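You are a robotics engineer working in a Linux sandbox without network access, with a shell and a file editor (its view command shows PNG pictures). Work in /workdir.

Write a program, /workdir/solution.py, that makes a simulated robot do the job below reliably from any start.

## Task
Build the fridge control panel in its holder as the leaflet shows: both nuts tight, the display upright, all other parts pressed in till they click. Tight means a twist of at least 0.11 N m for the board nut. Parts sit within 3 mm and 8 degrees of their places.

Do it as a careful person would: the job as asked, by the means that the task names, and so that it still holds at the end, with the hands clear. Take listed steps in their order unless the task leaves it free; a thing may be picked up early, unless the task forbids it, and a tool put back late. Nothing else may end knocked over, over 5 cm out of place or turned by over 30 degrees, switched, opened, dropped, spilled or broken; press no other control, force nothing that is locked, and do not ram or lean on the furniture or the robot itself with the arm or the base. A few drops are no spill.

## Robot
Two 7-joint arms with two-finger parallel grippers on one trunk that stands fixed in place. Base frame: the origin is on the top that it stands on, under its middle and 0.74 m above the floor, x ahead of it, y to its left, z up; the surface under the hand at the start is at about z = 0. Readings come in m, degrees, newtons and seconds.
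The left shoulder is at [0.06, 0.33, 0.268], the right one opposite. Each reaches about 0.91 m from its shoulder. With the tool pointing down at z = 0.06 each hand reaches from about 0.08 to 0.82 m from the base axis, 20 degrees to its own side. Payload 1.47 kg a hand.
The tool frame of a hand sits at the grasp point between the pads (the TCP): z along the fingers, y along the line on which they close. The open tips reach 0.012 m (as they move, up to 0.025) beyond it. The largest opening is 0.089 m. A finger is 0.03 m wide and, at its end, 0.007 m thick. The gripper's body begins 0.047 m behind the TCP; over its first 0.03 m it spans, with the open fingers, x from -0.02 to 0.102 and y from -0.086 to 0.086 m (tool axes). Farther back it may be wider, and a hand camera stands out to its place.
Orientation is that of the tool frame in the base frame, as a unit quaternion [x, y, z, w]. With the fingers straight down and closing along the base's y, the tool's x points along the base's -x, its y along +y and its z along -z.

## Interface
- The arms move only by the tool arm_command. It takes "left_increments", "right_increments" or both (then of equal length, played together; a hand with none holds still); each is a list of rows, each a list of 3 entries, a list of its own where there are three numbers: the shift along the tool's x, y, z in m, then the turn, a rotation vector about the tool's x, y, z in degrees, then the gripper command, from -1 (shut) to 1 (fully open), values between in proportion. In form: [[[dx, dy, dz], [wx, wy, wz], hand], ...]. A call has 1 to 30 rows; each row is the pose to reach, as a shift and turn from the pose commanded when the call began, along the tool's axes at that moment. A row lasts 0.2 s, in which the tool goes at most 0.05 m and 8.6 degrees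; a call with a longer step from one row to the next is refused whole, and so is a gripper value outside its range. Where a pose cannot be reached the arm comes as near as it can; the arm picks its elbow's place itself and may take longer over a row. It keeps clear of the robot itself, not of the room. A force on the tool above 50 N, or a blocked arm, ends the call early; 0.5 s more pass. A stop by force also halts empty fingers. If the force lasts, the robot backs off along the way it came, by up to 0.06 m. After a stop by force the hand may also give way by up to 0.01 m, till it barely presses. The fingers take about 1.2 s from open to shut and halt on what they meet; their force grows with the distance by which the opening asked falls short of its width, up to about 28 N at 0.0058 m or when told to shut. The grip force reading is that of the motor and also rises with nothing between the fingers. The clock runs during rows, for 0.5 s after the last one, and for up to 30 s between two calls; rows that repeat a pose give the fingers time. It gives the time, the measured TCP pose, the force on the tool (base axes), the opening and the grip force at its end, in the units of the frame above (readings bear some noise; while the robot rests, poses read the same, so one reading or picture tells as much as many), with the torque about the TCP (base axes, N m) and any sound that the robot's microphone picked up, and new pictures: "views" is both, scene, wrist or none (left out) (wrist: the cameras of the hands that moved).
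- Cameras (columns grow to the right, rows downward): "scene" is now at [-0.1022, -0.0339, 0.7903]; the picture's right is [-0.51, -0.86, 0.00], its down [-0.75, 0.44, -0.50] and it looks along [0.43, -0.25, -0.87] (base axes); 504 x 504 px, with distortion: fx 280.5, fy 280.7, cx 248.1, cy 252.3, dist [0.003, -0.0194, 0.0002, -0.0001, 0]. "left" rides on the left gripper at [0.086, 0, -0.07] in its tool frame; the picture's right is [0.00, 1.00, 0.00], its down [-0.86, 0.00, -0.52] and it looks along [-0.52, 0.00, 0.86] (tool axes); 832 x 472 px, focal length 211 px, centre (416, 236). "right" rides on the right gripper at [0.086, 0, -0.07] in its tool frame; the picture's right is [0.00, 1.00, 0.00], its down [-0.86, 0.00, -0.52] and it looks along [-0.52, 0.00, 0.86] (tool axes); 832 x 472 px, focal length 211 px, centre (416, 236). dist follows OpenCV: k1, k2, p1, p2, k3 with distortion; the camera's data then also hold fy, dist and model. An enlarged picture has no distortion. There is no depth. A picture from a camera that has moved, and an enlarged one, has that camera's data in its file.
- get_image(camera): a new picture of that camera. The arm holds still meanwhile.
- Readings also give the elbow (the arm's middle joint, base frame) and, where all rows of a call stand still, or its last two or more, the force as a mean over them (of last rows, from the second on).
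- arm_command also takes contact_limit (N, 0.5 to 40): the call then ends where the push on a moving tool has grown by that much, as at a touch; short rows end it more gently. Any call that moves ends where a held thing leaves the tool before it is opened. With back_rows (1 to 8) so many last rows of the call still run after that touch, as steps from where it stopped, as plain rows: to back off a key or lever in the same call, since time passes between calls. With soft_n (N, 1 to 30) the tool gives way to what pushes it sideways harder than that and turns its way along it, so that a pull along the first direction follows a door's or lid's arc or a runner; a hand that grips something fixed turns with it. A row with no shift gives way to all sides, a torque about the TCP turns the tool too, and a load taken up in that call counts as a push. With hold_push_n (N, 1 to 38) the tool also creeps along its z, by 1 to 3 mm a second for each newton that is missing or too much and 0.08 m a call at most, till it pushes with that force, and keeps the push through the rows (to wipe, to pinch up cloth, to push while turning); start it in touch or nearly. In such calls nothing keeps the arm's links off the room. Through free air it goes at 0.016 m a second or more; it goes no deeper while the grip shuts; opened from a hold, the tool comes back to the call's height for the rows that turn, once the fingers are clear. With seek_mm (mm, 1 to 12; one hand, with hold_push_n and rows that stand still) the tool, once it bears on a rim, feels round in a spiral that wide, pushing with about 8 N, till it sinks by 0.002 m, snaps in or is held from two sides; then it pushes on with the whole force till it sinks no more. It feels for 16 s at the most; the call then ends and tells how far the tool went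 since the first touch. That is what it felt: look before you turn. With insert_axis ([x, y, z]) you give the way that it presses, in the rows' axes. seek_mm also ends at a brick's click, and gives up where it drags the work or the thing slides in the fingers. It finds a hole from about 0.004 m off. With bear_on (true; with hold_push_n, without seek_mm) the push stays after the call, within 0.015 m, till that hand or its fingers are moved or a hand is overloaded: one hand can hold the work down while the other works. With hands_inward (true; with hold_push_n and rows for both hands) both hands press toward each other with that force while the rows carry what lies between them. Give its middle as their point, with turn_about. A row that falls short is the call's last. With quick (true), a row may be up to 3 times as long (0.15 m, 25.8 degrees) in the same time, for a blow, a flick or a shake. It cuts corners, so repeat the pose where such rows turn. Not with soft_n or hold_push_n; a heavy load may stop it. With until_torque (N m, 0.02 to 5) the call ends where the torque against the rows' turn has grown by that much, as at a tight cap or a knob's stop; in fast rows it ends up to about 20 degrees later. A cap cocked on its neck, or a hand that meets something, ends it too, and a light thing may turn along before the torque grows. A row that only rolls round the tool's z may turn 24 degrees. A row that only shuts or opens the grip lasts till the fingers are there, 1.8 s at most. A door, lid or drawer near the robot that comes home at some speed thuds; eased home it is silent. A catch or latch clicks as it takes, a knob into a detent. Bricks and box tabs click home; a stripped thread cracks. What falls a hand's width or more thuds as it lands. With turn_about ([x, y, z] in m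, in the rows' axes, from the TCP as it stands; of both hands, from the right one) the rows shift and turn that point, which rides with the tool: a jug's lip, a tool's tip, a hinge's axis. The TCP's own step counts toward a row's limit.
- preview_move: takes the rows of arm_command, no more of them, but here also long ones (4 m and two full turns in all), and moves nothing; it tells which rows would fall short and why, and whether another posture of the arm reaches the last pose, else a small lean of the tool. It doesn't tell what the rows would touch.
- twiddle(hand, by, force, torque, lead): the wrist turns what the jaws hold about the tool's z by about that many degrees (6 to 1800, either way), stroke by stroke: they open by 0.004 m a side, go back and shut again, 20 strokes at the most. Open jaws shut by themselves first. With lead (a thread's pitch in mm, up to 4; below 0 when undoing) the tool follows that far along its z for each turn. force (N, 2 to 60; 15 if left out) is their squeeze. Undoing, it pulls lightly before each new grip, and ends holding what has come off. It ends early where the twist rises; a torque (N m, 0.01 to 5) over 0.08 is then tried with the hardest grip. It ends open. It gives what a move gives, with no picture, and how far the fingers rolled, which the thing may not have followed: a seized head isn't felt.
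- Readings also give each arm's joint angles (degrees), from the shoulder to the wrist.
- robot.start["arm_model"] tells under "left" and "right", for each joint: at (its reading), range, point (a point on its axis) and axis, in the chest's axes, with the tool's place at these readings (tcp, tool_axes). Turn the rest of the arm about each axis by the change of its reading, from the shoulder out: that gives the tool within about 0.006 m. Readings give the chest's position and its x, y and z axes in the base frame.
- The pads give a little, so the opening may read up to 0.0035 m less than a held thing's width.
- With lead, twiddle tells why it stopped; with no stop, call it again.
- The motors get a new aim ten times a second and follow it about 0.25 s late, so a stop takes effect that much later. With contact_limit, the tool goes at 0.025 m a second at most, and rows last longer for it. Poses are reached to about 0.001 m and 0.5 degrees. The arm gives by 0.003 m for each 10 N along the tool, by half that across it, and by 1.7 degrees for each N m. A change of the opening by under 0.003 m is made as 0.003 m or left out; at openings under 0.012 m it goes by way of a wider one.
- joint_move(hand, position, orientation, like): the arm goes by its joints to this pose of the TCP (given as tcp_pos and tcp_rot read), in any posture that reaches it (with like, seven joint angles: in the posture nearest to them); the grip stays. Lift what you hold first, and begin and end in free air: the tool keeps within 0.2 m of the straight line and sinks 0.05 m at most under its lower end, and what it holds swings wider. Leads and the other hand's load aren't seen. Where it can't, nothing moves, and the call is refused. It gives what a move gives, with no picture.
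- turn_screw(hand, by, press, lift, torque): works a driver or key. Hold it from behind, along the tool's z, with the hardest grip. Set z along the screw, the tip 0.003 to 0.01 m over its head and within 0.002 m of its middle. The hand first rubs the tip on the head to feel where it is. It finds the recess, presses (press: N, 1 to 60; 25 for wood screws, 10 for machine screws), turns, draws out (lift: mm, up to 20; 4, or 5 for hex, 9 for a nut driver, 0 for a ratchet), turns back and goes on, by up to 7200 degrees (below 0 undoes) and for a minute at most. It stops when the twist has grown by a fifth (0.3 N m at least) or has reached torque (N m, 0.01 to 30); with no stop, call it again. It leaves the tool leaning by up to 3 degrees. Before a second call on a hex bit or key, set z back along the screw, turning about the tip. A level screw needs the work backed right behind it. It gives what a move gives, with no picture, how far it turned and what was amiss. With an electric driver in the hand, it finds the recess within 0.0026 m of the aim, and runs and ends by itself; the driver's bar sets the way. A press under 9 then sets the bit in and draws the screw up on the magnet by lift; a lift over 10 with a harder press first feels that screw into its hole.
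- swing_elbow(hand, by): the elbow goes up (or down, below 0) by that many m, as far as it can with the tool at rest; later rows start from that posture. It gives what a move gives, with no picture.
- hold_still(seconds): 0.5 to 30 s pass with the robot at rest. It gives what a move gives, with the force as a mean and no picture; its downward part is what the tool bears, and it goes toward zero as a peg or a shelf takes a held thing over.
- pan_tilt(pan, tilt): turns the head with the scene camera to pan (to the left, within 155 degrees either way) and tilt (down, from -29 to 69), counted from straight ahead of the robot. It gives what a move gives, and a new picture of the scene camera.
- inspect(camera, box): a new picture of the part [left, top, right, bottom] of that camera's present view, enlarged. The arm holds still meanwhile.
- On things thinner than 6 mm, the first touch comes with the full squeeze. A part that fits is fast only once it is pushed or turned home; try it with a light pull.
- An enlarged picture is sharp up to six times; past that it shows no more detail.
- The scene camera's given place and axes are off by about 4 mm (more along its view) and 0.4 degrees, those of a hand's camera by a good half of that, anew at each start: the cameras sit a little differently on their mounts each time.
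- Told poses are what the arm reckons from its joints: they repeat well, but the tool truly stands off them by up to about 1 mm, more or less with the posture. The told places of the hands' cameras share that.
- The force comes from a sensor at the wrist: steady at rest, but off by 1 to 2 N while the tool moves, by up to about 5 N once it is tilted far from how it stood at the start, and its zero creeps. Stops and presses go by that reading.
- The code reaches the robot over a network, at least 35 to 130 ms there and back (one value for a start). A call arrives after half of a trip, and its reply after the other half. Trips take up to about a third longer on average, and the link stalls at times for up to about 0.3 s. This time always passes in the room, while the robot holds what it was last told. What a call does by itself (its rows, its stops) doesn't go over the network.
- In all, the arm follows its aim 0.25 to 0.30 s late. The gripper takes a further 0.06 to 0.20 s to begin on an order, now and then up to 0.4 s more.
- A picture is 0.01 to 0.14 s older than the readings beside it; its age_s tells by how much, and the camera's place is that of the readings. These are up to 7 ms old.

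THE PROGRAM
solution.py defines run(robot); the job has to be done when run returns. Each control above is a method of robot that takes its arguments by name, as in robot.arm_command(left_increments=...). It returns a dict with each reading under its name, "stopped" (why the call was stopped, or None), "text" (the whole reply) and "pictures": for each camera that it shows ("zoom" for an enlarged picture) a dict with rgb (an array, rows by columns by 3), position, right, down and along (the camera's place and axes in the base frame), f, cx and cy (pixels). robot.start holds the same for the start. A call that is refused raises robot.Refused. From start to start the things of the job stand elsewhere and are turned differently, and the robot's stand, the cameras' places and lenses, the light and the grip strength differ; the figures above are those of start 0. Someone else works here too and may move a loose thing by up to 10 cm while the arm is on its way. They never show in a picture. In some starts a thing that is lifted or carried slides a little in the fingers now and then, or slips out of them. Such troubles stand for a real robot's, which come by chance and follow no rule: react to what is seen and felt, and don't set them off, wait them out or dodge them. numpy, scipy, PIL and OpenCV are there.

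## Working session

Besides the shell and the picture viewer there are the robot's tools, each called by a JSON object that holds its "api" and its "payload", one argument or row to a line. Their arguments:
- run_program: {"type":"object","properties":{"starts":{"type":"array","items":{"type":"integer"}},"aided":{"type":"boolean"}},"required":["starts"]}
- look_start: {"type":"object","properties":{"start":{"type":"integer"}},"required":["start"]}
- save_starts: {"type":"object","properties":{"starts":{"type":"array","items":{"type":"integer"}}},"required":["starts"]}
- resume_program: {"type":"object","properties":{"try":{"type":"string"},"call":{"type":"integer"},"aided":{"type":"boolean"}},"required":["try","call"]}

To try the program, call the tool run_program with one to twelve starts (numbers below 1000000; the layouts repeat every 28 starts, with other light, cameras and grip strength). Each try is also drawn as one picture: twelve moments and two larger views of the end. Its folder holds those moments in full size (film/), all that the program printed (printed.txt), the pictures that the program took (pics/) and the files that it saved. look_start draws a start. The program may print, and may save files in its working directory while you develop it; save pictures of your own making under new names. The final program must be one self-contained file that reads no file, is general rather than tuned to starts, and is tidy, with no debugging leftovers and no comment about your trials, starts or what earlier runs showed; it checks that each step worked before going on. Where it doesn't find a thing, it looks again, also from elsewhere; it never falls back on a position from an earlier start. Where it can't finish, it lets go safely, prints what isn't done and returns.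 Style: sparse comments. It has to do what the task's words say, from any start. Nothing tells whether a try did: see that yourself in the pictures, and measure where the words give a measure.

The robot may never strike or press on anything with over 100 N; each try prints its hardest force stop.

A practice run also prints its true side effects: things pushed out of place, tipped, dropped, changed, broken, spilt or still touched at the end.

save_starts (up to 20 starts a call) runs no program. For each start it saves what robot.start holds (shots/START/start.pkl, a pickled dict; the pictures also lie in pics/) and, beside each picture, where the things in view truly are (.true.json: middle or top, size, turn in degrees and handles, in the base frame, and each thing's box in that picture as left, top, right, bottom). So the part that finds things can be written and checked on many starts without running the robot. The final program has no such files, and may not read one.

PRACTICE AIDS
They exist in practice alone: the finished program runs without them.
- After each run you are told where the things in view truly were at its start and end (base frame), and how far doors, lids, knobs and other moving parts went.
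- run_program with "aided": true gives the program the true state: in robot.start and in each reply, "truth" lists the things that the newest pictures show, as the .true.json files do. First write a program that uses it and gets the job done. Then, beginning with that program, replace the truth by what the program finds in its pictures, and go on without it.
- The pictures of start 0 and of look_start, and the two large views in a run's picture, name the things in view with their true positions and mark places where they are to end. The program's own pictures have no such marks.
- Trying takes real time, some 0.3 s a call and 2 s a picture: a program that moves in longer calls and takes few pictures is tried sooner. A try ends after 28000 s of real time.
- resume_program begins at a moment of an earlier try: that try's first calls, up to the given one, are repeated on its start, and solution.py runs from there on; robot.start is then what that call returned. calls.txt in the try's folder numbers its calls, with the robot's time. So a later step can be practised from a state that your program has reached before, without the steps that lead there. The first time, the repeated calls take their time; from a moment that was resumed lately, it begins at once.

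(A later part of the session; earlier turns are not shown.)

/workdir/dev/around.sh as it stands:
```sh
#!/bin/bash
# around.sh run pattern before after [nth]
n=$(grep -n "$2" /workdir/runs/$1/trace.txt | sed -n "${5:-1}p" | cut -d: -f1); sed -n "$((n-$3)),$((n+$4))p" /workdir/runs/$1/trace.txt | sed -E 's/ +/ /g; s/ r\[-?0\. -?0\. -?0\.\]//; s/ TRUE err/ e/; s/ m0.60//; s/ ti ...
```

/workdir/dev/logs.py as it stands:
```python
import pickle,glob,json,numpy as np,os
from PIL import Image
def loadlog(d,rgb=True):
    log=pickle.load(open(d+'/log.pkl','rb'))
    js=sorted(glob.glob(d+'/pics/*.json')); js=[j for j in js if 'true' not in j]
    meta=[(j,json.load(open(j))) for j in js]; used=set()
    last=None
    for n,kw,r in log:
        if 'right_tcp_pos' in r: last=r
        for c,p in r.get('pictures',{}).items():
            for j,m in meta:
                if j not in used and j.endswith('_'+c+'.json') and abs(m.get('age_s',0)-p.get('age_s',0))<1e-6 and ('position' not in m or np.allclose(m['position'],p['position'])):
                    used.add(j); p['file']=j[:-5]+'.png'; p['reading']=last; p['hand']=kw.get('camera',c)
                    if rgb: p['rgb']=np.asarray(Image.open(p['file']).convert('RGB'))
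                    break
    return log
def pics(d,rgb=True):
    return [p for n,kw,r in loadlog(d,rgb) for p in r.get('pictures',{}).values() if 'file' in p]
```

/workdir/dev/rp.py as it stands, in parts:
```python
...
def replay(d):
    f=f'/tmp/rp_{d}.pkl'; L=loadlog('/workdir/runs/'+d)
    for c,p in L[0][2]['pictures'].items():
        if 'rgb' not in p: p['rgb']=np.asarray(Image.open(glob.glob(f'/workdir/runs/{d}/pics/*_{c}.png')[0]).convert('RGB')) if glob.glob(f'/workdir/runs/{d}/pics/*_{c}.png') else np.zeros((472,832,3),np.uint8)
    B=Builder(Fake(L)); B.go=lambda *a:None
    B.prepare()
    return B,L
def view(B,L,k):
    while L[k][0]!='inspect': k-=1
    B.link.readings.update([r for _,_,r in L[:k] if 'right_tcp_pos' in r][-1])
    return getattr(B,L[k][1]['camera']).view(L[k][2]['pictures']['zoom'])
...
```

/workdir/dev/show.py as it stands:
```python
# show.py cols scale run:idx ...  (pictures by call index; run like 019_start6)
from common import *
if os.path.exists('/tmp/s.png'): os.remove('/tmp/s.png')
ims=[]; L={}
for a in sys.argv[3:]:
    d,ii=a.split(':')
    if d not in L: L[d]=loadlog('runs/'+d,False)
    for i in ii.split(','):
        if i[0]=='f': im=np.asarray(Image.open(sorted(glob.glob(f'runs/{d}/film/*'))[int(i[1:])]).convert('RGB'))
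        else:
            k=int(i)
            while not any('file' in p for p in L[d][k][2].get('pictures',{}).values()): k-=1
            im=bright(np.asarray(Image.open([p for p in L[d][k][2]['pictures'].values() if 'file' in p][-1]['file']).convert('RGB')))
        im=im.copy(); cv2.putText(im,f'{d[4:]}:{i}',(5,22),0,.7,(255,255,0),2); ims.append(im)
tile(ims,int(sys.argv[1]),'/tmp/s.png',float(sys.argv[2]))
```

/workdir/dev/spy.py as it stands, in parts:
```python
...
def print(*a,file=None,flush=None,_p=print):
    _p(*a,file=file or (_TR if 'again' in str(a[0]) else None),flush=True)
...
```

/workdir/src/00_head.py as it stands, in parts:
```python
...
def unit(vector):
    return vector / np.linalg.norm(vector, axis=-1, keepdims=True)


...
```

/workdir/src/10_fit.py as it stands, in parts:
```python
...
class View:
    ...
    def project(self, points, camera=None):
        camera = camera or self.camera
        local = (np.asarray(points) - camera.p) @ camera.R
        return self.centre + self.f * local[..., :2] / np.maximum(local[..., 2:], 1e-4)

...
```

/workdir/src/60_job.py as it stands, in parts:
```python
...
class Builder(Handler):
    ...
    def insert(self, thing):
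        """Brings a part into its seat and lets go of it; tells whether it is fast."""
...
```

View /tmp/s.png

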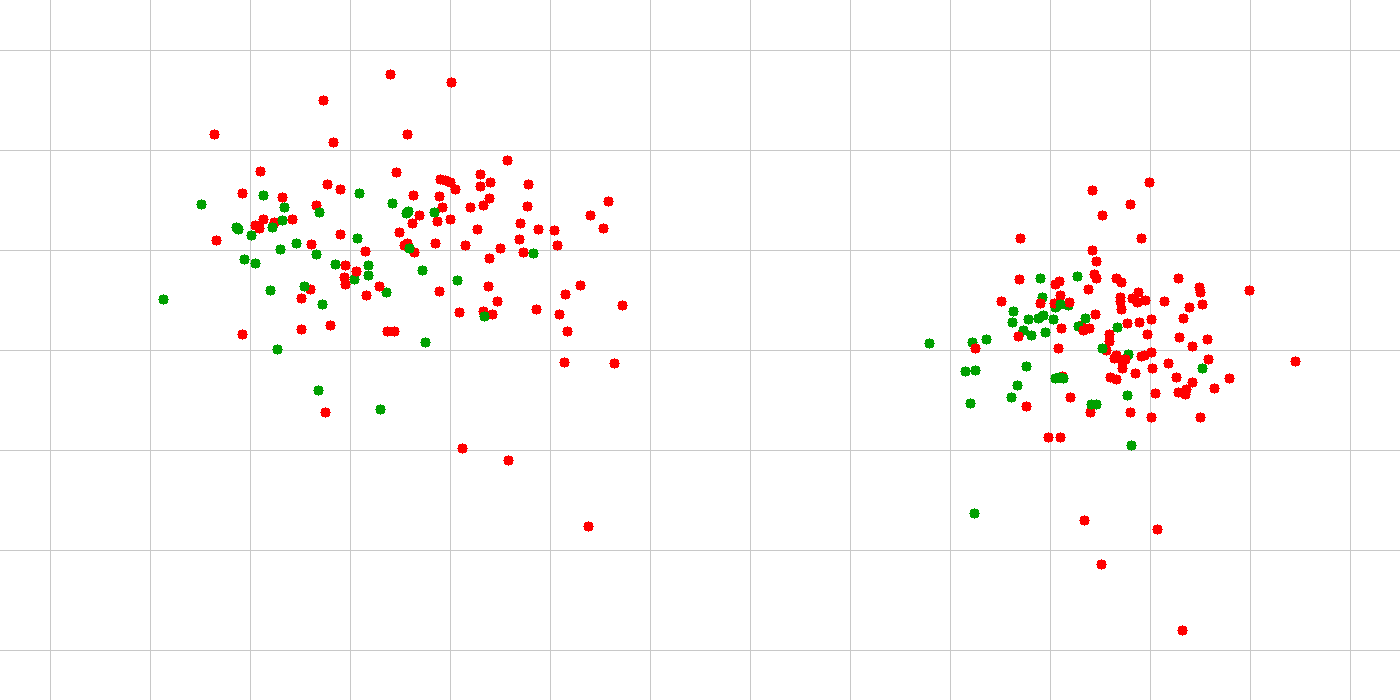

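```bash
cd /workdir && bash dev/around.sh 031_start122 "fuse is out of reach" 5 22; echo; bash dev/around.sh 031_start98 "nut is not where" 2 50 | grep -v "stroke"
```

```text
 400 stroke 2 0.18 True sum 2232 Mz -0.01 ([0.029, 0.04], 0, -92.0)
 408 sink 3.8 of 17 F[0.2 -0.8 0.4]
 408 touch -0.2
 408 screw None
 410 refine nut s0.80 n93 d[-0.6 0.3 0. ] e[0.4 -0.3 0. ] yaw0.0 tilt0 z[0.029, 0.04]
 415 RAISE Trouble the fuse is out of reach
Trying again: the fuse is out of reach.
 415 fell_home False
 425 examine 0.09 1s fuse [80.4 -165.5 15.8] e[-303.6 -207.5 3.8] yaw42.9 tilt9 z[0.012, 0.019]
 425 search fuse [80.4 -165.5 15.8] e[-303.6 -207.5 3.8] yaw42.9 tilt9 z[0.012, 0.019]
 431 RAISE Trouble the fuse is out of reach
Trying again: the fuse is out of reach.
 431 fell_home False
 441 examine 0.09 1s NO e[-303.6 -207.5 3.8] yaw42.9 tilt9 z[0.012, 0.019]
 454 examine 0.04 1s fuse [385.3 42.3 11.2] e[1.3 0.3 -0.8] yaw-0.2 tilt9 z[0.012, 0.019]
 454 search fuse [385.3 42.3 11.2] e[1.3 0.3 -0.8] yaw-0.2 tilt9 z[0.012, 0.019]
 459 best sight fuse s0.97 n96 d[-0.2 -1.1 0. ] e[1.2 -0.8 -0.8] yaw-0.0 tilt9 z[0.012, 0.019]
 464 sink -0.0 of 18 F[0.4 -0.7 0.2]
 466 take == fuse right g0,0,13 o6.5 lean25 q[54. 29. 2. 99. -16. 73. 150.]
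 468 measure_hold fuse s0.95 hold[-11.9 0. 24.9] e[0.2 -0.4 -0.3] yaw0.1 tilt8 z[0.064, 0.071]
 468 base board s0.91 n138 d[1.4 0.1 0. ] e[0.1 -1. 0. ] yaw0.0 tilt0 z[0.026, 0.052]
 471 measure_hold fuse s0.99 hold[-12. 0. 24.9] e[0.3 -0.5 -0. ] yaw0.0 tilt8 z[0.047, 0.055]
 471 base board s0.95 n119 d[-0. -0. 0.] e[0.1 -1. 0. ] yaw0.0 tilt0 z[0.026, 0.052]
 475 sink 4.2 of 13 F[0.3 -0.8 0.4]
 480 base board s0.79 n309 d[0. 0.4 0. ] r[0. 0. -0.] e[0.5 -1. 0. ] yaw0.0 tilt0 z[0.026, 0.052]
 480 refine fuse s0.99 n96 d[0.2 -0.2 0. ] e[0.7 -0.2 0. ] yaw-0.3 tilt9 z[0.038, 0.046]
 485 sink 8.2 of 15 F[-0.1 -0.6 0.5]
 485 touch 4.2

 79 best sight nut s0.89 n106 d[0.8 -0.8 0. ] e[0.8 -0.8 -0.5] yaw0.0 tilt0 z[0.0, 0.011]
 82 sink -0.3 of 18 F[0.2 0.2 0.4]
 84 RAISE take Trouble the nut is not where it was seen
Trying again: the nut is not where it was seen.
 85 fell_home False
 89 examine 0.09 3s nut [104.3 -91.9 0. ] e[0.3 -0.9 -0.5] yaw0.0 tilt0 z[0.0, 0.011]
 89 search nut [104.3 -91.9 0. ] e[0.3 -0.9 -0.5] yaw0.0 tilt0 z[0.0, 0.011]
 94 best sight nut s0.75 n106 d[-0.2 0.5 0. ] e[0.1 -0.4 -0.5] yaw0.0 tilt0 z[0.0, 0.011]
 99 sink 0.1 of 18 F[0.7 -0.2 0.3]
 101 take == nut right g0,0,13 o19.2 lean25 q[66. -19. -2. 160. 21. 58. -145.]
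 104 STOP arm_command stopped in row 1 (right hand): the held thing left the tool; the commanded pose is now the measured one
 106 sink 24.3 of 26 F[0.9 -2. 3.9]
 106 RAISE put_down Trouble the nut is not in the fingers
Trying again: the nut is not in the fingers.
 108 fell_home False
 112 examine 0.09 2s nut [120.7 -34.3 0. ] e[0.7 -0.3 -0.5] yaw0.0 tilt0 z[0.0, 0.011]
 112 search nut [120.7 -34.3 0. ] e[0.7 -0.3 -0.5] yaw0.0 tilt0 z[0.0, 0.011]
 116 best sight nut s0.52 n106 d[-0.5 0.3 0. ] e[0.1 -0. -0.5] yaw0.0 tilt0 z[0.0, 0.011]
 116 RAISE take Trouble the nut is not where it was seen
Trying again: the nut is not where it was seen.
 117 fell_home False
 121 examine 0.09 1s nut [120.1 -34. 0. ] e[0.1 -0. -0.5] yaw0.0 tilt0 z[0.0, 0.011]
 121 search nut [120.1 -34. 0. ] e[0.1 -0. -0.5] yaw0.0 tilt0 z[0.0, 0.011]
 124 best sight nut s0.44 n106 d[0.2 0.2 0. ] e[0.3 0.2 -0.5] yaw0.0 tilt0 z[0.0, 0.011]
 124 RAISE take Trouble the nut is not where it was seen
Trying again: the nut is not where it was seen.
 125 fell_home False
 129 examine 0.09 3s NO e[0.1 -0. -0.5] yaw0.0 tilt0 z[0.0, 0.011]
 165 RAISE search Trouble the nut is nowhere to be seen
Trying again: the nut is nowhere to be seen.
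 165 fell_home False
 170 examine 0.09 3s nut [120.8 -34.7 0. ] e[0.8 -0.7 -0.5] yaw0.0 tilt0 z[0.0, 0.011]
 170 search nut [120.8 -34.7 0. ] e[0.8 -0.7 -0.5] yaw0.0 tilt0 z[0.0, 0.011]
 173 best sight nut s0.93 n106 d[0.2 0.1 0. ] e[1. -0.6 -0.5] yaw0.0 tilt0 z[0.0, 0.011]
 176 sink -0.0 of 18 F[0.4 0.3 0.8]
 178 take == nut right g0,0,13 o20.0 lean0 q[44. -23. 38. 160. 22. 40. 122.]
 181 measure_hold nut s0.95 hold[-0.5 -0. 27.7] e[0.6 -1.3 0.5] yaw0.0 tilt0 z[0.064, 0.075]
 181 base board s0.84 n66 d[0.1 -0.3 0. ] r[0. 0. 0.1] e[0.5 -0.9 0. ] yaw-0.1 tilt0 z[0.026, 0.052]
 181 aim pin/plate s0.65 n32 d[0. 0.2 0. ] 
 184 measure_hold nut s0.93 hold[-0.6 -0.1 27.8] e[0.1 -0.8 -0.3] yaw0.0 tilt0 z[0.042, 0.053]
 184 base board s0.81 n56 d[-0.1 -0. 0. ] r[0. 0. -0.] e[0.5 -0.8 0. ] yaw-0.2 tilt0 z[0.026, 0.052]
 189 sink 6.2 of 15 F[0.2 0. 1.1]
 332 sink 4.4 of 17 F[-0.1 0.3 0.7]
 332 touch 0.4
 332 screw None
 334 refine nut s0.74 n88 d[0.6 -0.3 0. ] e[0.7 -1.1 0. ] yaw0.0 tilt0 z[0.029, 0.04]
 340 best sight nut s0.70 n106 d[0.2 -0.7 0. ] e[-0.5 0.3 -0.5] yaw0.0 tilt0 z[0.0, 0.011]
 345 sink -0.0 of 18 F[0.1 -1.2 -0.1]
```

```bash
cd /workdir && bash dev/around.sh 031_start135 "held thing left" 4 26; echo; bash dev/around.sh 031_start110 "green cap sits" 12 10; cat src/15_find.py
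```

```text
 564 refine display s0.93 n151 d[-0.4 -0.1 0. ] e[-0.2 -0.2 0. ] yaw0.0 tilt0 z[0.029, 0.047]
 571 plate pin/plate s0.84 n160 d[-1.4 0.2 0.1] 
 575 best sight cover s0.87 m0.94 n384 d[0.8 0.4 0. ] e[0.4 0.4 0. ] yaw0.3 tilt0 z[0.0, 0.034]
 578 sink -0.5 of 18 F[0.1 0. 0.1]
 580 STOP arm_command stopped in row 6 (right hand): the held thing left the tool; the commanded pose is now the measured one
 580 RAISE take Trouble the cover is not in the fingers
Trying again: the cover is not in the fingers.
 582 fell_home False
 601 search cover [475. -104.4 18.9] e[-8. -4.4 17.4] yaw179.4 tilt0 z[0.0, 0.034]
 610 plate pin/plate s0.81 n81 d[0.7 -0. -0.2] r[0. 0. -0.] 
 615 best sight cover s0.29 m0.15 n301 d[4.9 2.9 -0.7] tilt21.7 e[-3.8 -1.7 17. ] yaw179.6 tilt0 z[0.0, 0.034]
 615 RAISE take Trouble the cover is not where it was seen
Trying again: the cover is not where it was seen.
 615 fell_home False
 625 search cover [489.5 -100.1 -0.5] e[-0.6 -0.1 -0.5] yaw-0.4 tilt0 z[0.0, 0.034]
 631 plate pin/plate s0.83 n158 d[0.4 0.3 0.9] r[0. 0. -0.] 
 635 best sight cover s0.90 m0.99 n384 d[0.6 -0.2 -0. ] tilt0.1 e[0.1 -0.3 -0.5] yaw-0.4 tilt0 z[0.0, 0.034]
 637 sink -0.1 of 18 F[0.3 -0.1 0.2]
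 639 take == cover right g0,0,13 o55.9 lean0 q[18. 13. 10. 123. -3. 45. 121.]
 642 measure_hold cover s0.77 hold[0. 0.1 42.7] e[1. -0.5 0.1] yaw0.0 tilt0 z[0.064, 0.099]
 644 measure_hold cover s0.80 hold[0.2 0.3 42.7] e[0.4 -0.4 -0.3] yaw0.0 tilt1 z[0.035, 0.07]
 648 sink 1.8 of 18 F[-0.1 -0.1 1.3]
 650 HEARD snap
 651 push True ((9, 16),)
 654 refine cover s0.95 n346 d[-0.7 -0. -0. ] tilt1.0 e[-0.2 -0.7 -0. ] yaw0.1 tilt0 z[0.018, 0.052]
 657 best sight orange cap s0.94 n66 d[0.4 -0.2 0. ] e[-0.5 -0.8 0. ] yaw0.0 tilt0 z[0.0, 0.016]
 659 sink 0.1 of 18 F[0.6 0.1 0.4]
 661 take == orange cap right g0,0,13 o14.9 lean25 q[-6. -27. 1. 166. -22. 60. 144.]
 668 sink 16.6 of 26 F[0.4 0.3 0.3]
 670 put_down 
 674 best sight orange cap s0.94 n66 d[0.7 0.3 0. ] e[-0.3 -0.7 0. ] yaw0.0 tilt0 z[0.0, 0.016]

 728 measure_hold green cap s0.64 hold[-1.6 0.1 35.7] e[-0.5 -0.9 -1.6] yaw0.0 tilt0 z[0.074, 0.09]
 728 base cover s0.97 n85 d[-0.4 -0.1 0. ] r[0. 0. -0.1] e[0.3 0.5 0. ] yaw-0.0 tilt0 z[0.018, 0.052]
 728 aim pin/plate s0.78 n24 d[-0.6 1.1 0. ] 
 732 measure_hold green cap s0.64 hold[-2.4 0.1 36.9] e[0.2 -2. -2.6] yaw0.0 tilt0 z[0.058, 0.074]
 732 base cover s0.94 n65 d[0.1 0. 0. ] r[0. 0. -0.] e[0.3 0.4 0. ] yaw-0.1 tilt0 z[0.018, 0.052]
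 735 sink 4.7 of 11 F[0.7 0.2 0.6]
 738 measure_hold green cap s0.64 hold[-2.9 0.1 37.7] e[0.3 -2.6 -3.1] yaw0.0 tilt0 z[0.058, 0.074]
 738 base cover s0.95 n61 d[-0.2 -0.1 0. ] e[0.2 0.6 0. ] yaw-0.0 tilt0 z[0.018, 0.052]
 741 sink 2.8 of 11 F[0.6 0.4 0.6]
 744 push False ((9, 16),)
 754 sink 9.7 of 13 F[0.9 0.4 0.9]
 754 touch 5.7
 754 RAISE Trouble the green cap sits askew
Trying again: the green cap sits askew.
 758 best sight green cap s0.86 n66 d[1.1 3.4 0. ] e[0.3 -0.1 -0.3] yaw0.0 tilt2 z[0.052, 0.068]
 760 sink 0.2 of 18 F[0.8 0.4 0.5]
 763 take == green cap right g0,0,13 o14.7 lean0 q[12. -31. 3. 166. 2. 45. -77.]
 765 measure_hold green cap s0.56 hold[-0. 0.4 34.1] e[-0.2 -0.5 -0.3] yaw0.0 tilt3 z[0.074, 0.091]
 765 base cover s0.98 n89 d[0.1 0.4 0. ] e[-0.4 0.5 0. ] yaw-0.0 tilt0 z[0.018, 0.052]
 765 aim pin/plate s0.84 n24 d[-0.6 1.1 0. ] 
 767 measure_hold green cap s0.60 hold[0.2 0.4 33.9] e[-0.2 -0.5 -0.4] yaw0.0 tilt3 z[0.056, 0.073]
 767 base cover s0.97 n61 d[-0.2 -0.4 0. ] e[-0.7 0.7 -0. ] yaw0.0 tilt0 z[0.018, 0.052]
 773 sink 6.2 of 11 F[0.4 0.4 0.7]


# ---------------------------------------------------------------- finding things on the bench

def ground(xs, ys, z):
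    return np.stack([*np.meshgrid(xs, ys, indexing='ij'), np.full((len(xs), len(ys)), z)], -1)


def bench_tint(view, wall):
    points = ground(np.arange(0.1, 0.5, 0.005), np.arange(wall + 0.03, wall + 0.65, 0.005), 0)
    return grey_tint(view.sample(view.project(points))[view.shows(points)])


def find_wall(view):
    """The y of the foot of the wall on the right: a long straight step from light to dark."""
    ys = np.arange(-0.3, -0.95, -0.002)
    points = ground(np.arange(0, 0.56, 0.01), ys, 0)
    light, seen = np.log(view.sample(view.project(points)).mean(2) + 8), view.shows(points)
    seen = seen[:, :-5] & seen[:, 5:]
    votes = (np.clip((light[:, :-5] - light[:, 5:]) / 0.2, 0, 1) * seen).sum(0)
    long = np.flatnonzero(votes > np.maximum(0.8 * seen.sum(0), 24))
    return ys[long[0]] - 0.012 if len(long) else None


def find_leaflet(views, holder):
    """The foot of the leaflet, which stands behind the holder."""
    search = [(0.021, 0.003), (0.045, 0.003), (0.14, 0.02)]
    fits = [fit_pose(views, LEAFLET, Pose.flat(holder.p[0] + x, holder.p[1] + y, 0, -np.pi / 2), spread=(0.05, 0.1, 0.2),
                     search=search, reach=(3 * MM, 2 * MM))
            for x in (0.18, 0.22, 0.26) for y in (-0.085, 0, 0.085)]
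    pose, fit = max(fits, key=lambda found: found[1].score)
    return pose if fit.score > 0.3 else None


def plan(views, xs, ys, z, measure, frame=Pose()):
    """A measure of the colours on a level plane of a frame, as a mean over the views that see each spot."""
    points = frame(ground(xs, ys, z))
    total, weights = np.zeros((2, len(xs), len(ys)), np.float32)
    for view in views:
        weight = cv2.resize(view.shows(points[::3, ::3]).astype(np.float32), (len(ys), len(xs)))
        weight /= ((points - view.camera.p) ** 2).sum(-1) ** 2
        total += weight * measure(view.sample(view.project(points)), xs[1] - xs[0])
        weights += weight
    return total / (weights + 1e-6)


def stencil(kind, yaw, cell):
    """Positive on a thing's footprint, negative round it."""
    half = np.array(kind.size[:2]) / 2
    span = int((np.hypot(*half) + 14) * MM / cell)
    local = ground(*[np.arange(-span, span + 1) * cell / MM] * 2, 0) @ turn(EZ * yaw)
    beyond = (np.abs(local[..., :2]) - half).max(-1) if kind.turns else np.linalg.norm(local, axis=-1) - half[0]
    core = (beyond < 0) & (beyond > -(kind.rim or 99))
    ring = ((beyond > 5) & (beyond < 12)) | ((kind.rim > 0) & (beyond < -kind.rim - 6))
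    return (core / core.sum() - ring / ring.sum()).astype(np.float32)


def candidates(views, kind, low, high, level):
    """Poses at which the views show a patch of the thing's colour and size, with their strength."""
    cell = (3 if kind.long else 2) * MM
    xs, ys = np.arange(low[0], high[0], cell), np.arange(low[1], high[1], cell)
    fused = plan(views, xs, ys, level + 0.012 * kind.propped + kind.height * (0.8 if kind.long else 0.5), kind.likeness)
    yaws = np.radians(np.arange(0, 180 / max(kind.turns / 2, 1), 2 if kind.long else 15) if kind.turns else [0])
    scores = np.array([cv2.filter2D(fused, -1, stencil(kind, yaw, cell), borderType=cv2.BORDER_CONSTANT) for yaw in yaws])
    best = scores.max(0)
    for _ in range(5):
        i, j = np.unravel_index(best.argmax(), best.shape)
        if best[i, j] < 0.12:
            return
        yield Pose.flat(xs[i], ys[j], level, yaws[scores[:, i, j].argmax()]), best[i, j]
        best[np.hypot(*np.meshgrid(xs - xs[i], ys - ys[j], indexing='ij')) < 0.3 * sum(kind.size[:2]) * MM + 0.008] = 0


def propped(views, kind, pose):
    """Lifts and pitches a long thing till its colour matches in all views."""
    weights = stencil(kind, 0, 3 * MM)
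    xs, used = (np.arange(len(weights)) - len(weights) // 2) * 3 * MM, weights.any(0)

    def posed(x):
        return pose @ Pose(x[:3] * 0.012, turn(EZ * x[3] * 0.07) @ turn(EY * x[4] * 0.07))

    def mismatch(x):
        return -(plan(views, xs, xs[used], kind.height, kind.likeness, posed(x)) * weights[:, used]).sum()

    simplex = np.vstack([np.zeros(5), np.eye(5)]) + [0, 0, 1, 0, 0]
    return posed(minimize(mismatch, simplex[0], method='Nelder-Mead', options={'initial_simplex': simplex, 'xatol': 0.03}).x)


def refine(views, kind, pose, slack):
    """Fits a thing that lies within slack of a pose."""
    if not kind.long:
        search = [(slack, 0.7 * MM)] * 2 + [(min(40 * slack, 0.2) * bool(kind.turns), 0.04)]
        return fit_pose(views, kind.shape, pose, spread=(2 * slack, 2 * slack, 0.2 if kind.turns else 1e-6), search=search)
    free, spread = (FREE, (0.02, 0.02, 0.01, 0.15, 0.05, 0.05)) if kind.propped else (FLAT, (0.02, 0.02, 0.05))
    spans = {0: (2 * slack, MM), 1: (slack, MM), 5: (5 * slack, 0.006)}
    return fit_pose(views, kind.shape, pose, free, spread, [spans.get(axis, (0, 1)) for axis in free], Pose.flat(*pose.p, pose.yaw),
                    reach=np.array([2, 1.2, 0.7, 0.5]) * MM)


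def lies(kind, pose):
    """The ways in which a thing may lie on a patch."""
    yaws = {1: (0, np.pi), 4: (0, 0.4, 0.8, 1.2)}.get(kind.turns, [0])
    if kind.tipping and kind.turns:
        yaws = np.radians(np.arange(0, 360 / kind.turns, 30))
    rolls = (0, 0.35, -0.35) if kind.propped else [0]
    return [pose @ Pose(R=turn(EZ * yaw) @ turn(EX * roll)) for yaw in yaws for roll in rolls]


def best_fit(views, guesses, slack):
    """The kind, pose and fit of the best of the guesses, each of which is a kind and a pose; a near tie goes to the first."""
    fits = [(kind, *refine(views, kind, pose, slack)) for kind, pose in guesses]
    merits = np.array([fit.score + 0.3 * fit.share(MARK) for *_, fit in fits])
    merits += [0.04 * (kind is fits[0][0]) + 0.04 * (abs(wrap(pose.yaw - fits[0][1].yaw)) < 0.3) for kind, pose, _ in fits]
    return fits[merits.argmax()]


def find(views, forms, low, high, level=0.0):
    """The form and the pose of the best match for a thing in an area, and how good it is."""
    found, worth = None, 0.0
    for patch, strength in candidates(views, forms[0], low, high, level):
        if strength * 0.9 > worth:
            if forms[0].propped:
                patch = propped(views, forms[0], patch)
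            kind, pose, fit = best_fit(views, [(form, pose) for form in forms for pose in lies(form, patch)], 5 * MM)
            if fit.score > 0.4 and strength * fit.score > worth:
                found, worth = (kind, pose), strength * fit.score
    return found, worth


def find_near(views, forms, near, radius, bears):
    """The form and the pose of a small thing that two close views show near a pose, at whatever height."""
    patches = [(patch, strength) for level in np.arange(0, 0.06, 0.006)
               for patch, strength in candidates(views, forms[0], near.p - radius, near.p + radius, level) if bears(patch.p)]
    found, worth = None, 0.2
    for patch, strength in [(near, 0.3)] + sorted(patches, key=lambda each: -each[1])[:24]:
        if strength * 0.9 > worth:
            kind, pose, _ = best_fit(views, [(form, pose) for form in forms for pose in lies(form, patch)], 5 * MM)
            pose, fit = fit_pose(views, kind.shape, pose, LEVEL, (0.003, 0.003, 0.003, 0.05 if kind.turns else 1e-6))
            if fit.score > 0.55 and strength * fit.score > worth:
                found, worth = (kind, pose.shifted(-EZ * pose.p[2] * (pose.p[2] < 2.5 * MM))), strength * fit.score
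    return found


class Clutter:
    """How far each spot of the bench is from anything that does not look like bare bench."""
    CELL = 3 * MM

    def __init__(self, views, low, high):
        def odd(rgb, _cell):
            light = np.log(rgb.mean(2) + 10)
            return np.clip(np.maximum(hue_of(rgb)[1] / 0.04, np.abs(light - cv2.blur(light, (7, 7))) / 0.07) - 1, 0, 1)

        self.low = np.array(low)
        share = plan(views, np.arange(low[0], high[0], self.CELL), np.arange(low[1], high[1], self.CELL), 0.004, odd)
        taken = cv2.morphologyEx((share > 0.45).astype(np.uint8), cv2.MORPH_OPEN, np.ones((2, 2)))
        self.gaps = cv2.distanceTransform(1 - taken, cv2.DIST_L2, 5) * self.CELL

    def gap(self, points):
        cells = np.clip(np.rint((points[..., :2] - self.low) / self.CELL).astype(int), 0, np.subtract(self.gaps.shape, 1))
        return self.gaps[cells[..., 0], cells[..., 1]]

    def hides(self, _eye, points):
        return self.gap(points) == 0
```

```bash
cd /workdir && grep survey runs/031_start122/trace.txt | cut -c1-600; python dev/show.py 3 0.6 031_start98:94,116,124,340 031_start110:728,738
```

```text
  41 t77 survey holder[ 314.2 -165.4    0. ] board[ 222.8 -183.    14.3] cover[ 471.  -163.7    0. ] fuse rest[385.2  42.8   0. ] fuse[  82.4 -145.5    0. ] display[  81.7 -157.     0. ] relay[ 480.9 -433.8    0. ] nut[ 393.9 -176.1    0. ] nut[220.1  34.6   0. ] orange cap[ 387.1 -367.1    0. ] blue cap[ 183.5 -389.7    0. ] green cap[ 388. -228.    0.] buzzer[ 302.3 -432.     0. ] wall-0.508 leaflet[ 540.6 -235.7    0. ]
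```

View /tmp/s.png

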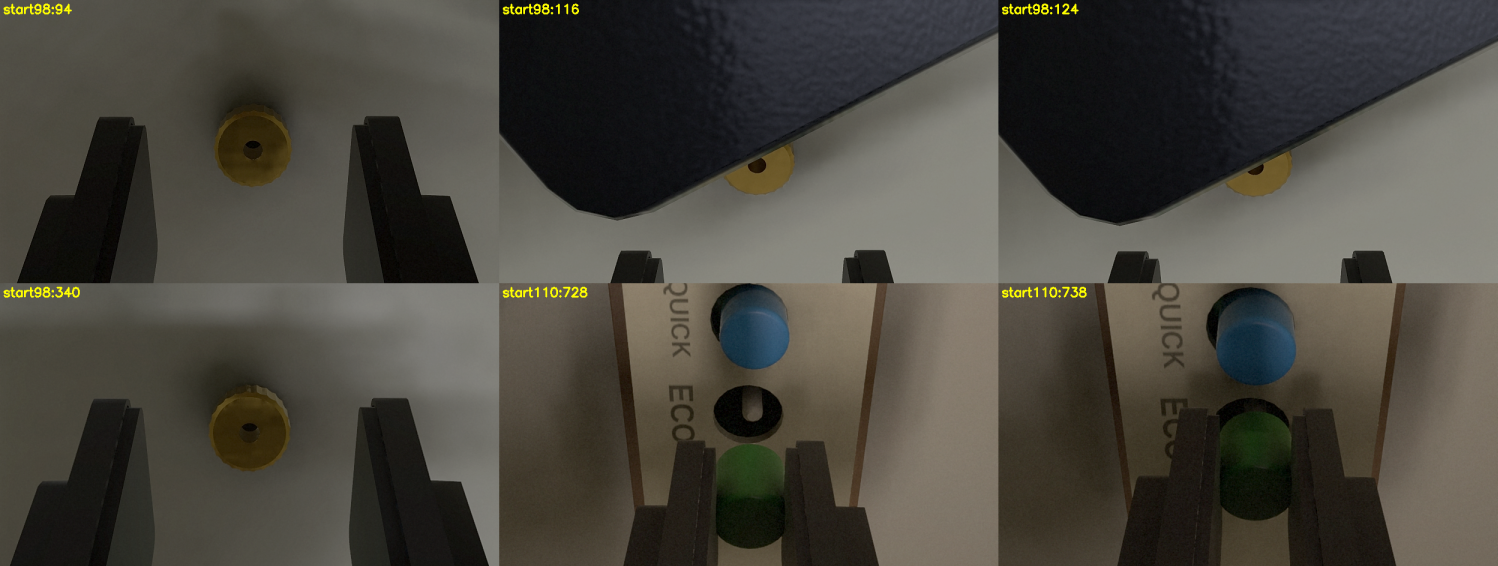

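```bash
cd /workdir && cat > /tmp/a.py <<'E'
import sys; sys.path.insert(0,'dev')
from common import *
L=loadlog('runs/031_start98',False)
for k in range(108,132):
    n,kw,r=L[k]
    p=[p for p in r.get('pictures',{}).values()]
    print(k,n,r.get('right_tcp_pos'),r.get('right_joint angles'),r.get('right_contact_force'),p[0]['position'] if p else '',kw.get('box',''))
E
python /tmp/a.py; ls runs/031_start98/film; python dev/show.py 3 0.6 031_start98:110,112,119,121,127,129
```

```text
108 arm_command [0.1209, -0.0177, 0.0959] [65.3, -8.0, 0.5, 150.3, 29.4, 52.1, -135.4] [0.4, -1.2, 0.0]  
109 joint_move [0.1521, 0.0137, 0.1415] [67.6, -14.8, 7.3, 147.6, 2.7, 47.1, -152.1] [0.2, 0.5, 0.5]  
110 inspect None None None [ 0.0914 -0.0462  0.213 ] [191, 0, 635, 252]
111 joint_move [0.1875, -0.0224, 0.1414] [64.7, -19.5, 2.7, 151.9, 1.6, 47.6, -158.8] [0.4, 0.3, 0.2]  
112 inspect None None None [ 0.1269 -0.0828  0.2129] [245, 0, 690, 253]
113 arm_command [0.1872, -0.0219, 0.1416] [64.7, -19.4, 2.8, 151.8, 1.5, 47.7, -158.6] [0.2, 0.4, 0.1]  
114 joint_move [0.1541, -0.0281, 0.1165] [58.9, -20.7, 14.2, 157.1, 8.1, 42.9, -121.7] [0.0, 0.4, 0.6]  
115 joint_move [0.1205, -0.0344, 0.0919] [46.5, -22.2, 34.8, 160.4, 19.7, 39.9, -86.0] [0.4, 0.5, 0.7]  
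116 inspect None None None [0.0463 0.0085 0.1632] [330, 176, 494, 268]
117 arm_command [0.1206, -0.0342, 0.096] [46.7, -22.9, 34.4, 160.1, 19.7, 40.9, -86.3] [0.5, -0.2, 0.2]  
118 joint_move [0.1657, -0.0347, 0.134] [45.1, -25.1, 25.7, 155.7, 14.6, 48.1, -121.1] [0.1, 0.3, 0.7]  
119 inspect None None None [ 0.0802 -0.0344  0.2057] [191, 0, 635, 252]
120 joint_move [0.1661, 0.016, 0.1345] [35.6, -15.7, 37.2, 146.7, 13.3, 46.9, -117.2] [-0.1, 0.6, 0.6]  
121 inspect None None None [0.0806 0.0164 0.2062] [137, 0, 581, 252]
122 arm_command [0.166, 0.0153, 0.1344] [35.7, -15.9, 37.1, 146.9, 13.4, 46.8, -117.3] [-0.1, 0.5, 0.5]  
123 joint_move [0.1197, -0.0345, 0.092] [46.9, -22.3, 34.6, 160.6, 19.6, 39.7, -85.9] [0.1, 0.0, 0.6]  
124 inspect None None None [0.0456 0.0084 0.1631] [331, 176, 494, 268]
125 arm_command [0.1199, -0.0341, 0.096] [47.1, -23.1, 34.3, 160.3, 19.7, 40.8, -86.2] [0.2, 0.2, 0.5]  
126 joint_move [0.1648, -0.0338, 0.1346] [45.0, -25.3, 25.9, 155.7, 14.9, 48.0, -121.3] [0.2, 0.3, 0.5]  
127 inspect None None None [ 0.0793 -0.0344  0.2058] [190, 0, 634, 252]
128 joint_move [0.1649, 0.0165, 0.135] [35.8, -16.1, 37.2, 146.9, 13.6, 46.7, -117.4] [0.1, 0.1, 0.3]  
129 inspect None None None [0.079  0.0163 0.2068] [136, 0, 580, 252]
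130 arm_command [0.1649, 0.0163, 0.135] [35.9, -16.1, 37.1, 147.0, 13.6, 46.6, -117.4] [0.0, 0.1, 0.5]  
131 joint_move [0.2176, 0.0203, 0.208] [39.0, -11.8, 20.5, 131.4, 14.5, 66.0, -127.4] [0.3, -0.4, 0.5]  
00_0s.png
01_36s.png
02_97s.png
03_142s.png
04_232s.png
05_340s.png
06_524s.png
07_731s.png
08_899s.png
09_1051s.png
10_1293s.png
11_1478s.png
```

View /tmp/s.png

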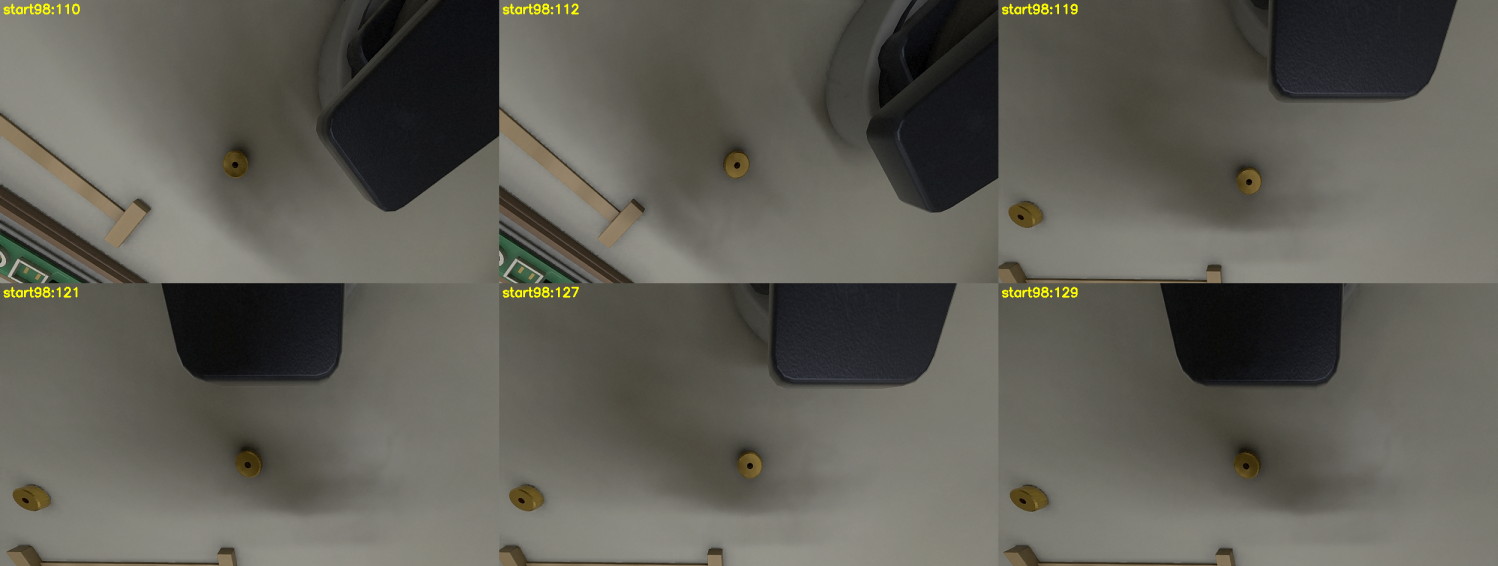

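```bash
cd /workdir; python dev/show.py 2 1 031_start98:119,121,110,112
```

```text
(no output)
```

View /tmp/s.png

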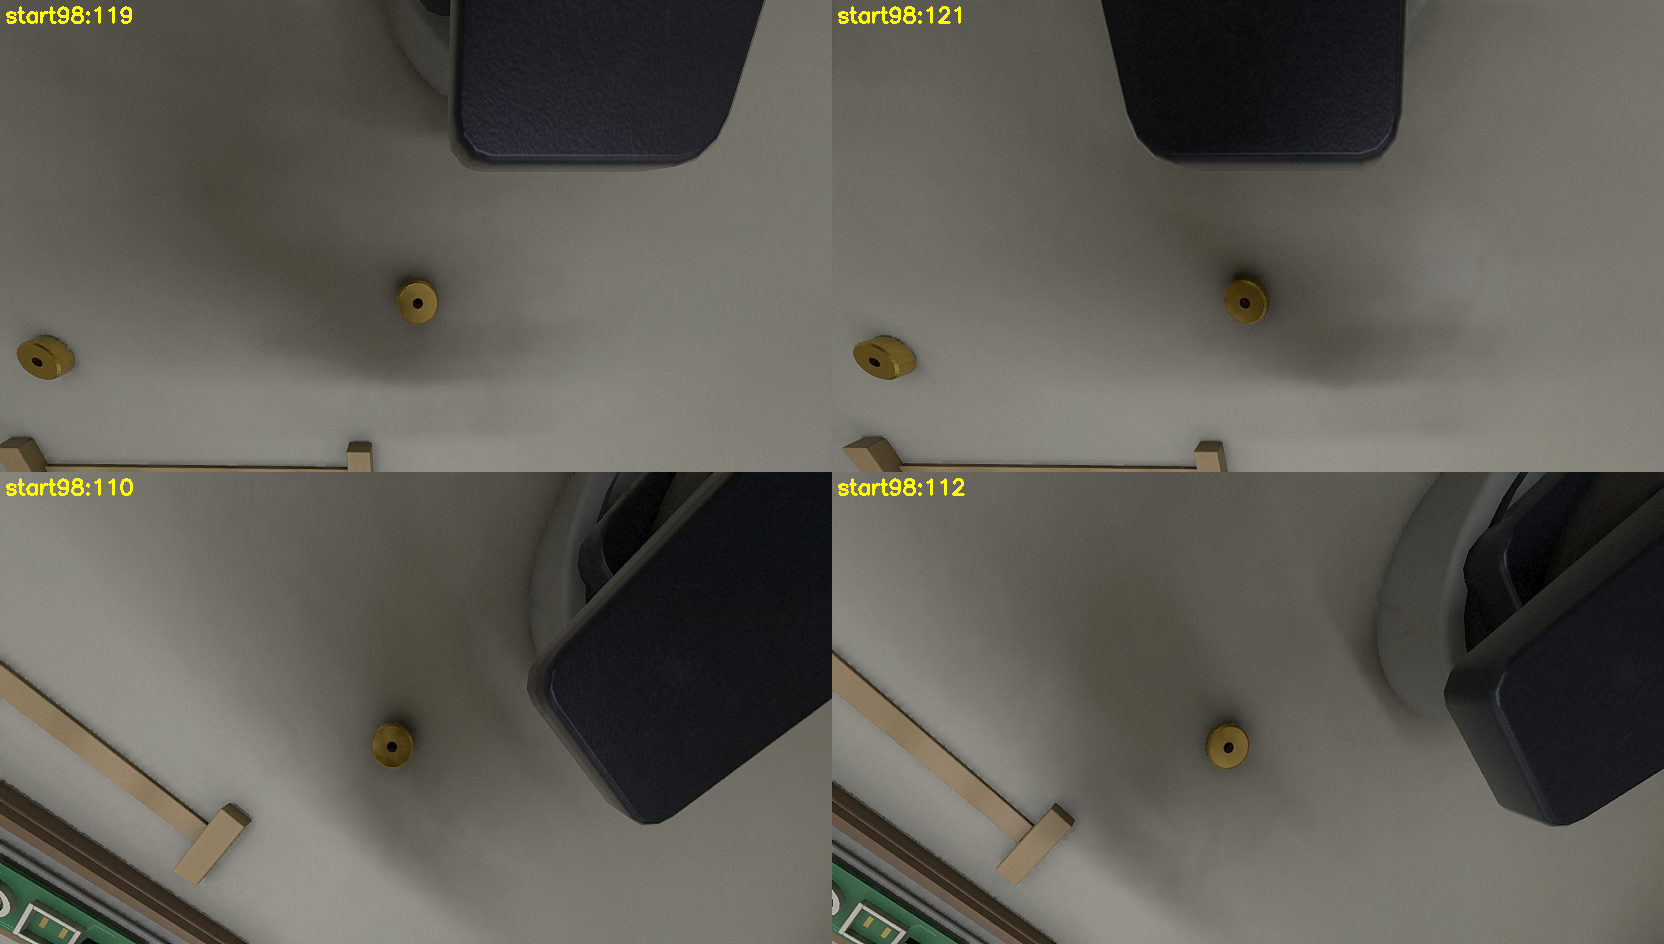

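```bash
cd /workdir && cat > /tmp/a.py <<'E'
import sys; sys.path.insert(0,'dev')
from rp import *
B,L=replay('031_start98')
V={k:view(B,L,k) for k in (119,121,110,112)}
def tri(obs):
    A=np.zeros((3,3)); b=np.zeros(3)
    for k,px in obs.items():
        v=V[k]; d=unit(v.camera.R@np.r_[(np.array(px)-v.centre)/v.f,1]); M=np.eye(3)-np.outer(d,d); A+=M; b+=M@v.camera.p
    p=np.linalg.solve(A,b); return p,[(V[k].project(p)-px).round() for k,px in obs.items()]
print(tri({119:(460,158),121:(311,158),110:(543,215),112:(662,215)}))
print(tri({119:(712,158),121:(562,158),110:(648,355),112:(722,355)}))
print(tri({110:(527,213),112:(612,218)}))
print(tri({110:(535,140),112:(547,140)}))
E
python /tmp/a.py; grep -n "POLE" src/*.py; python dev/show.py 3 0.7 031_start98:f0,f4 031_start122:f0
```

```text
(array([ 0.0728, -0.0246,  0.1081]), [array([4., 0.]), array([-2., -1.]), array([-2., -3.]), array([-1.,  1.])])
(array([0.0721, 0.0257, 0.1043]), [array([-5., -2.]), array([ 0., -4.]), array([-1.,  2.]), array([0., 3.])])
(array([ 0.0724, -0.0233,  0.0895]), [array([-0.,  1.]), array([ 0., -1.])])
(array([ 0.0376, -0.0264, -0.0061]), [array([ 0., -1.]), array([-0.,  1.])])
src/40_bench.py:5:POLE = Block.between((-0.15, -0.04, 0), (0.01, 0.04, 0.9))
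src/40_bench.py:35:        self.room = [Block.between((-1, -2, -1), (2, 2, -0.002)), Block.between((-2, -3, -1), (2, self.wall, 2)), POLE]
src/40_bench.py:82:            yield self.right.enlarge((156, 0), (676, 295)).behind([(Balls(np.vstack([POLE.balls(0.04), self.left.balls()])), Pose())])
```

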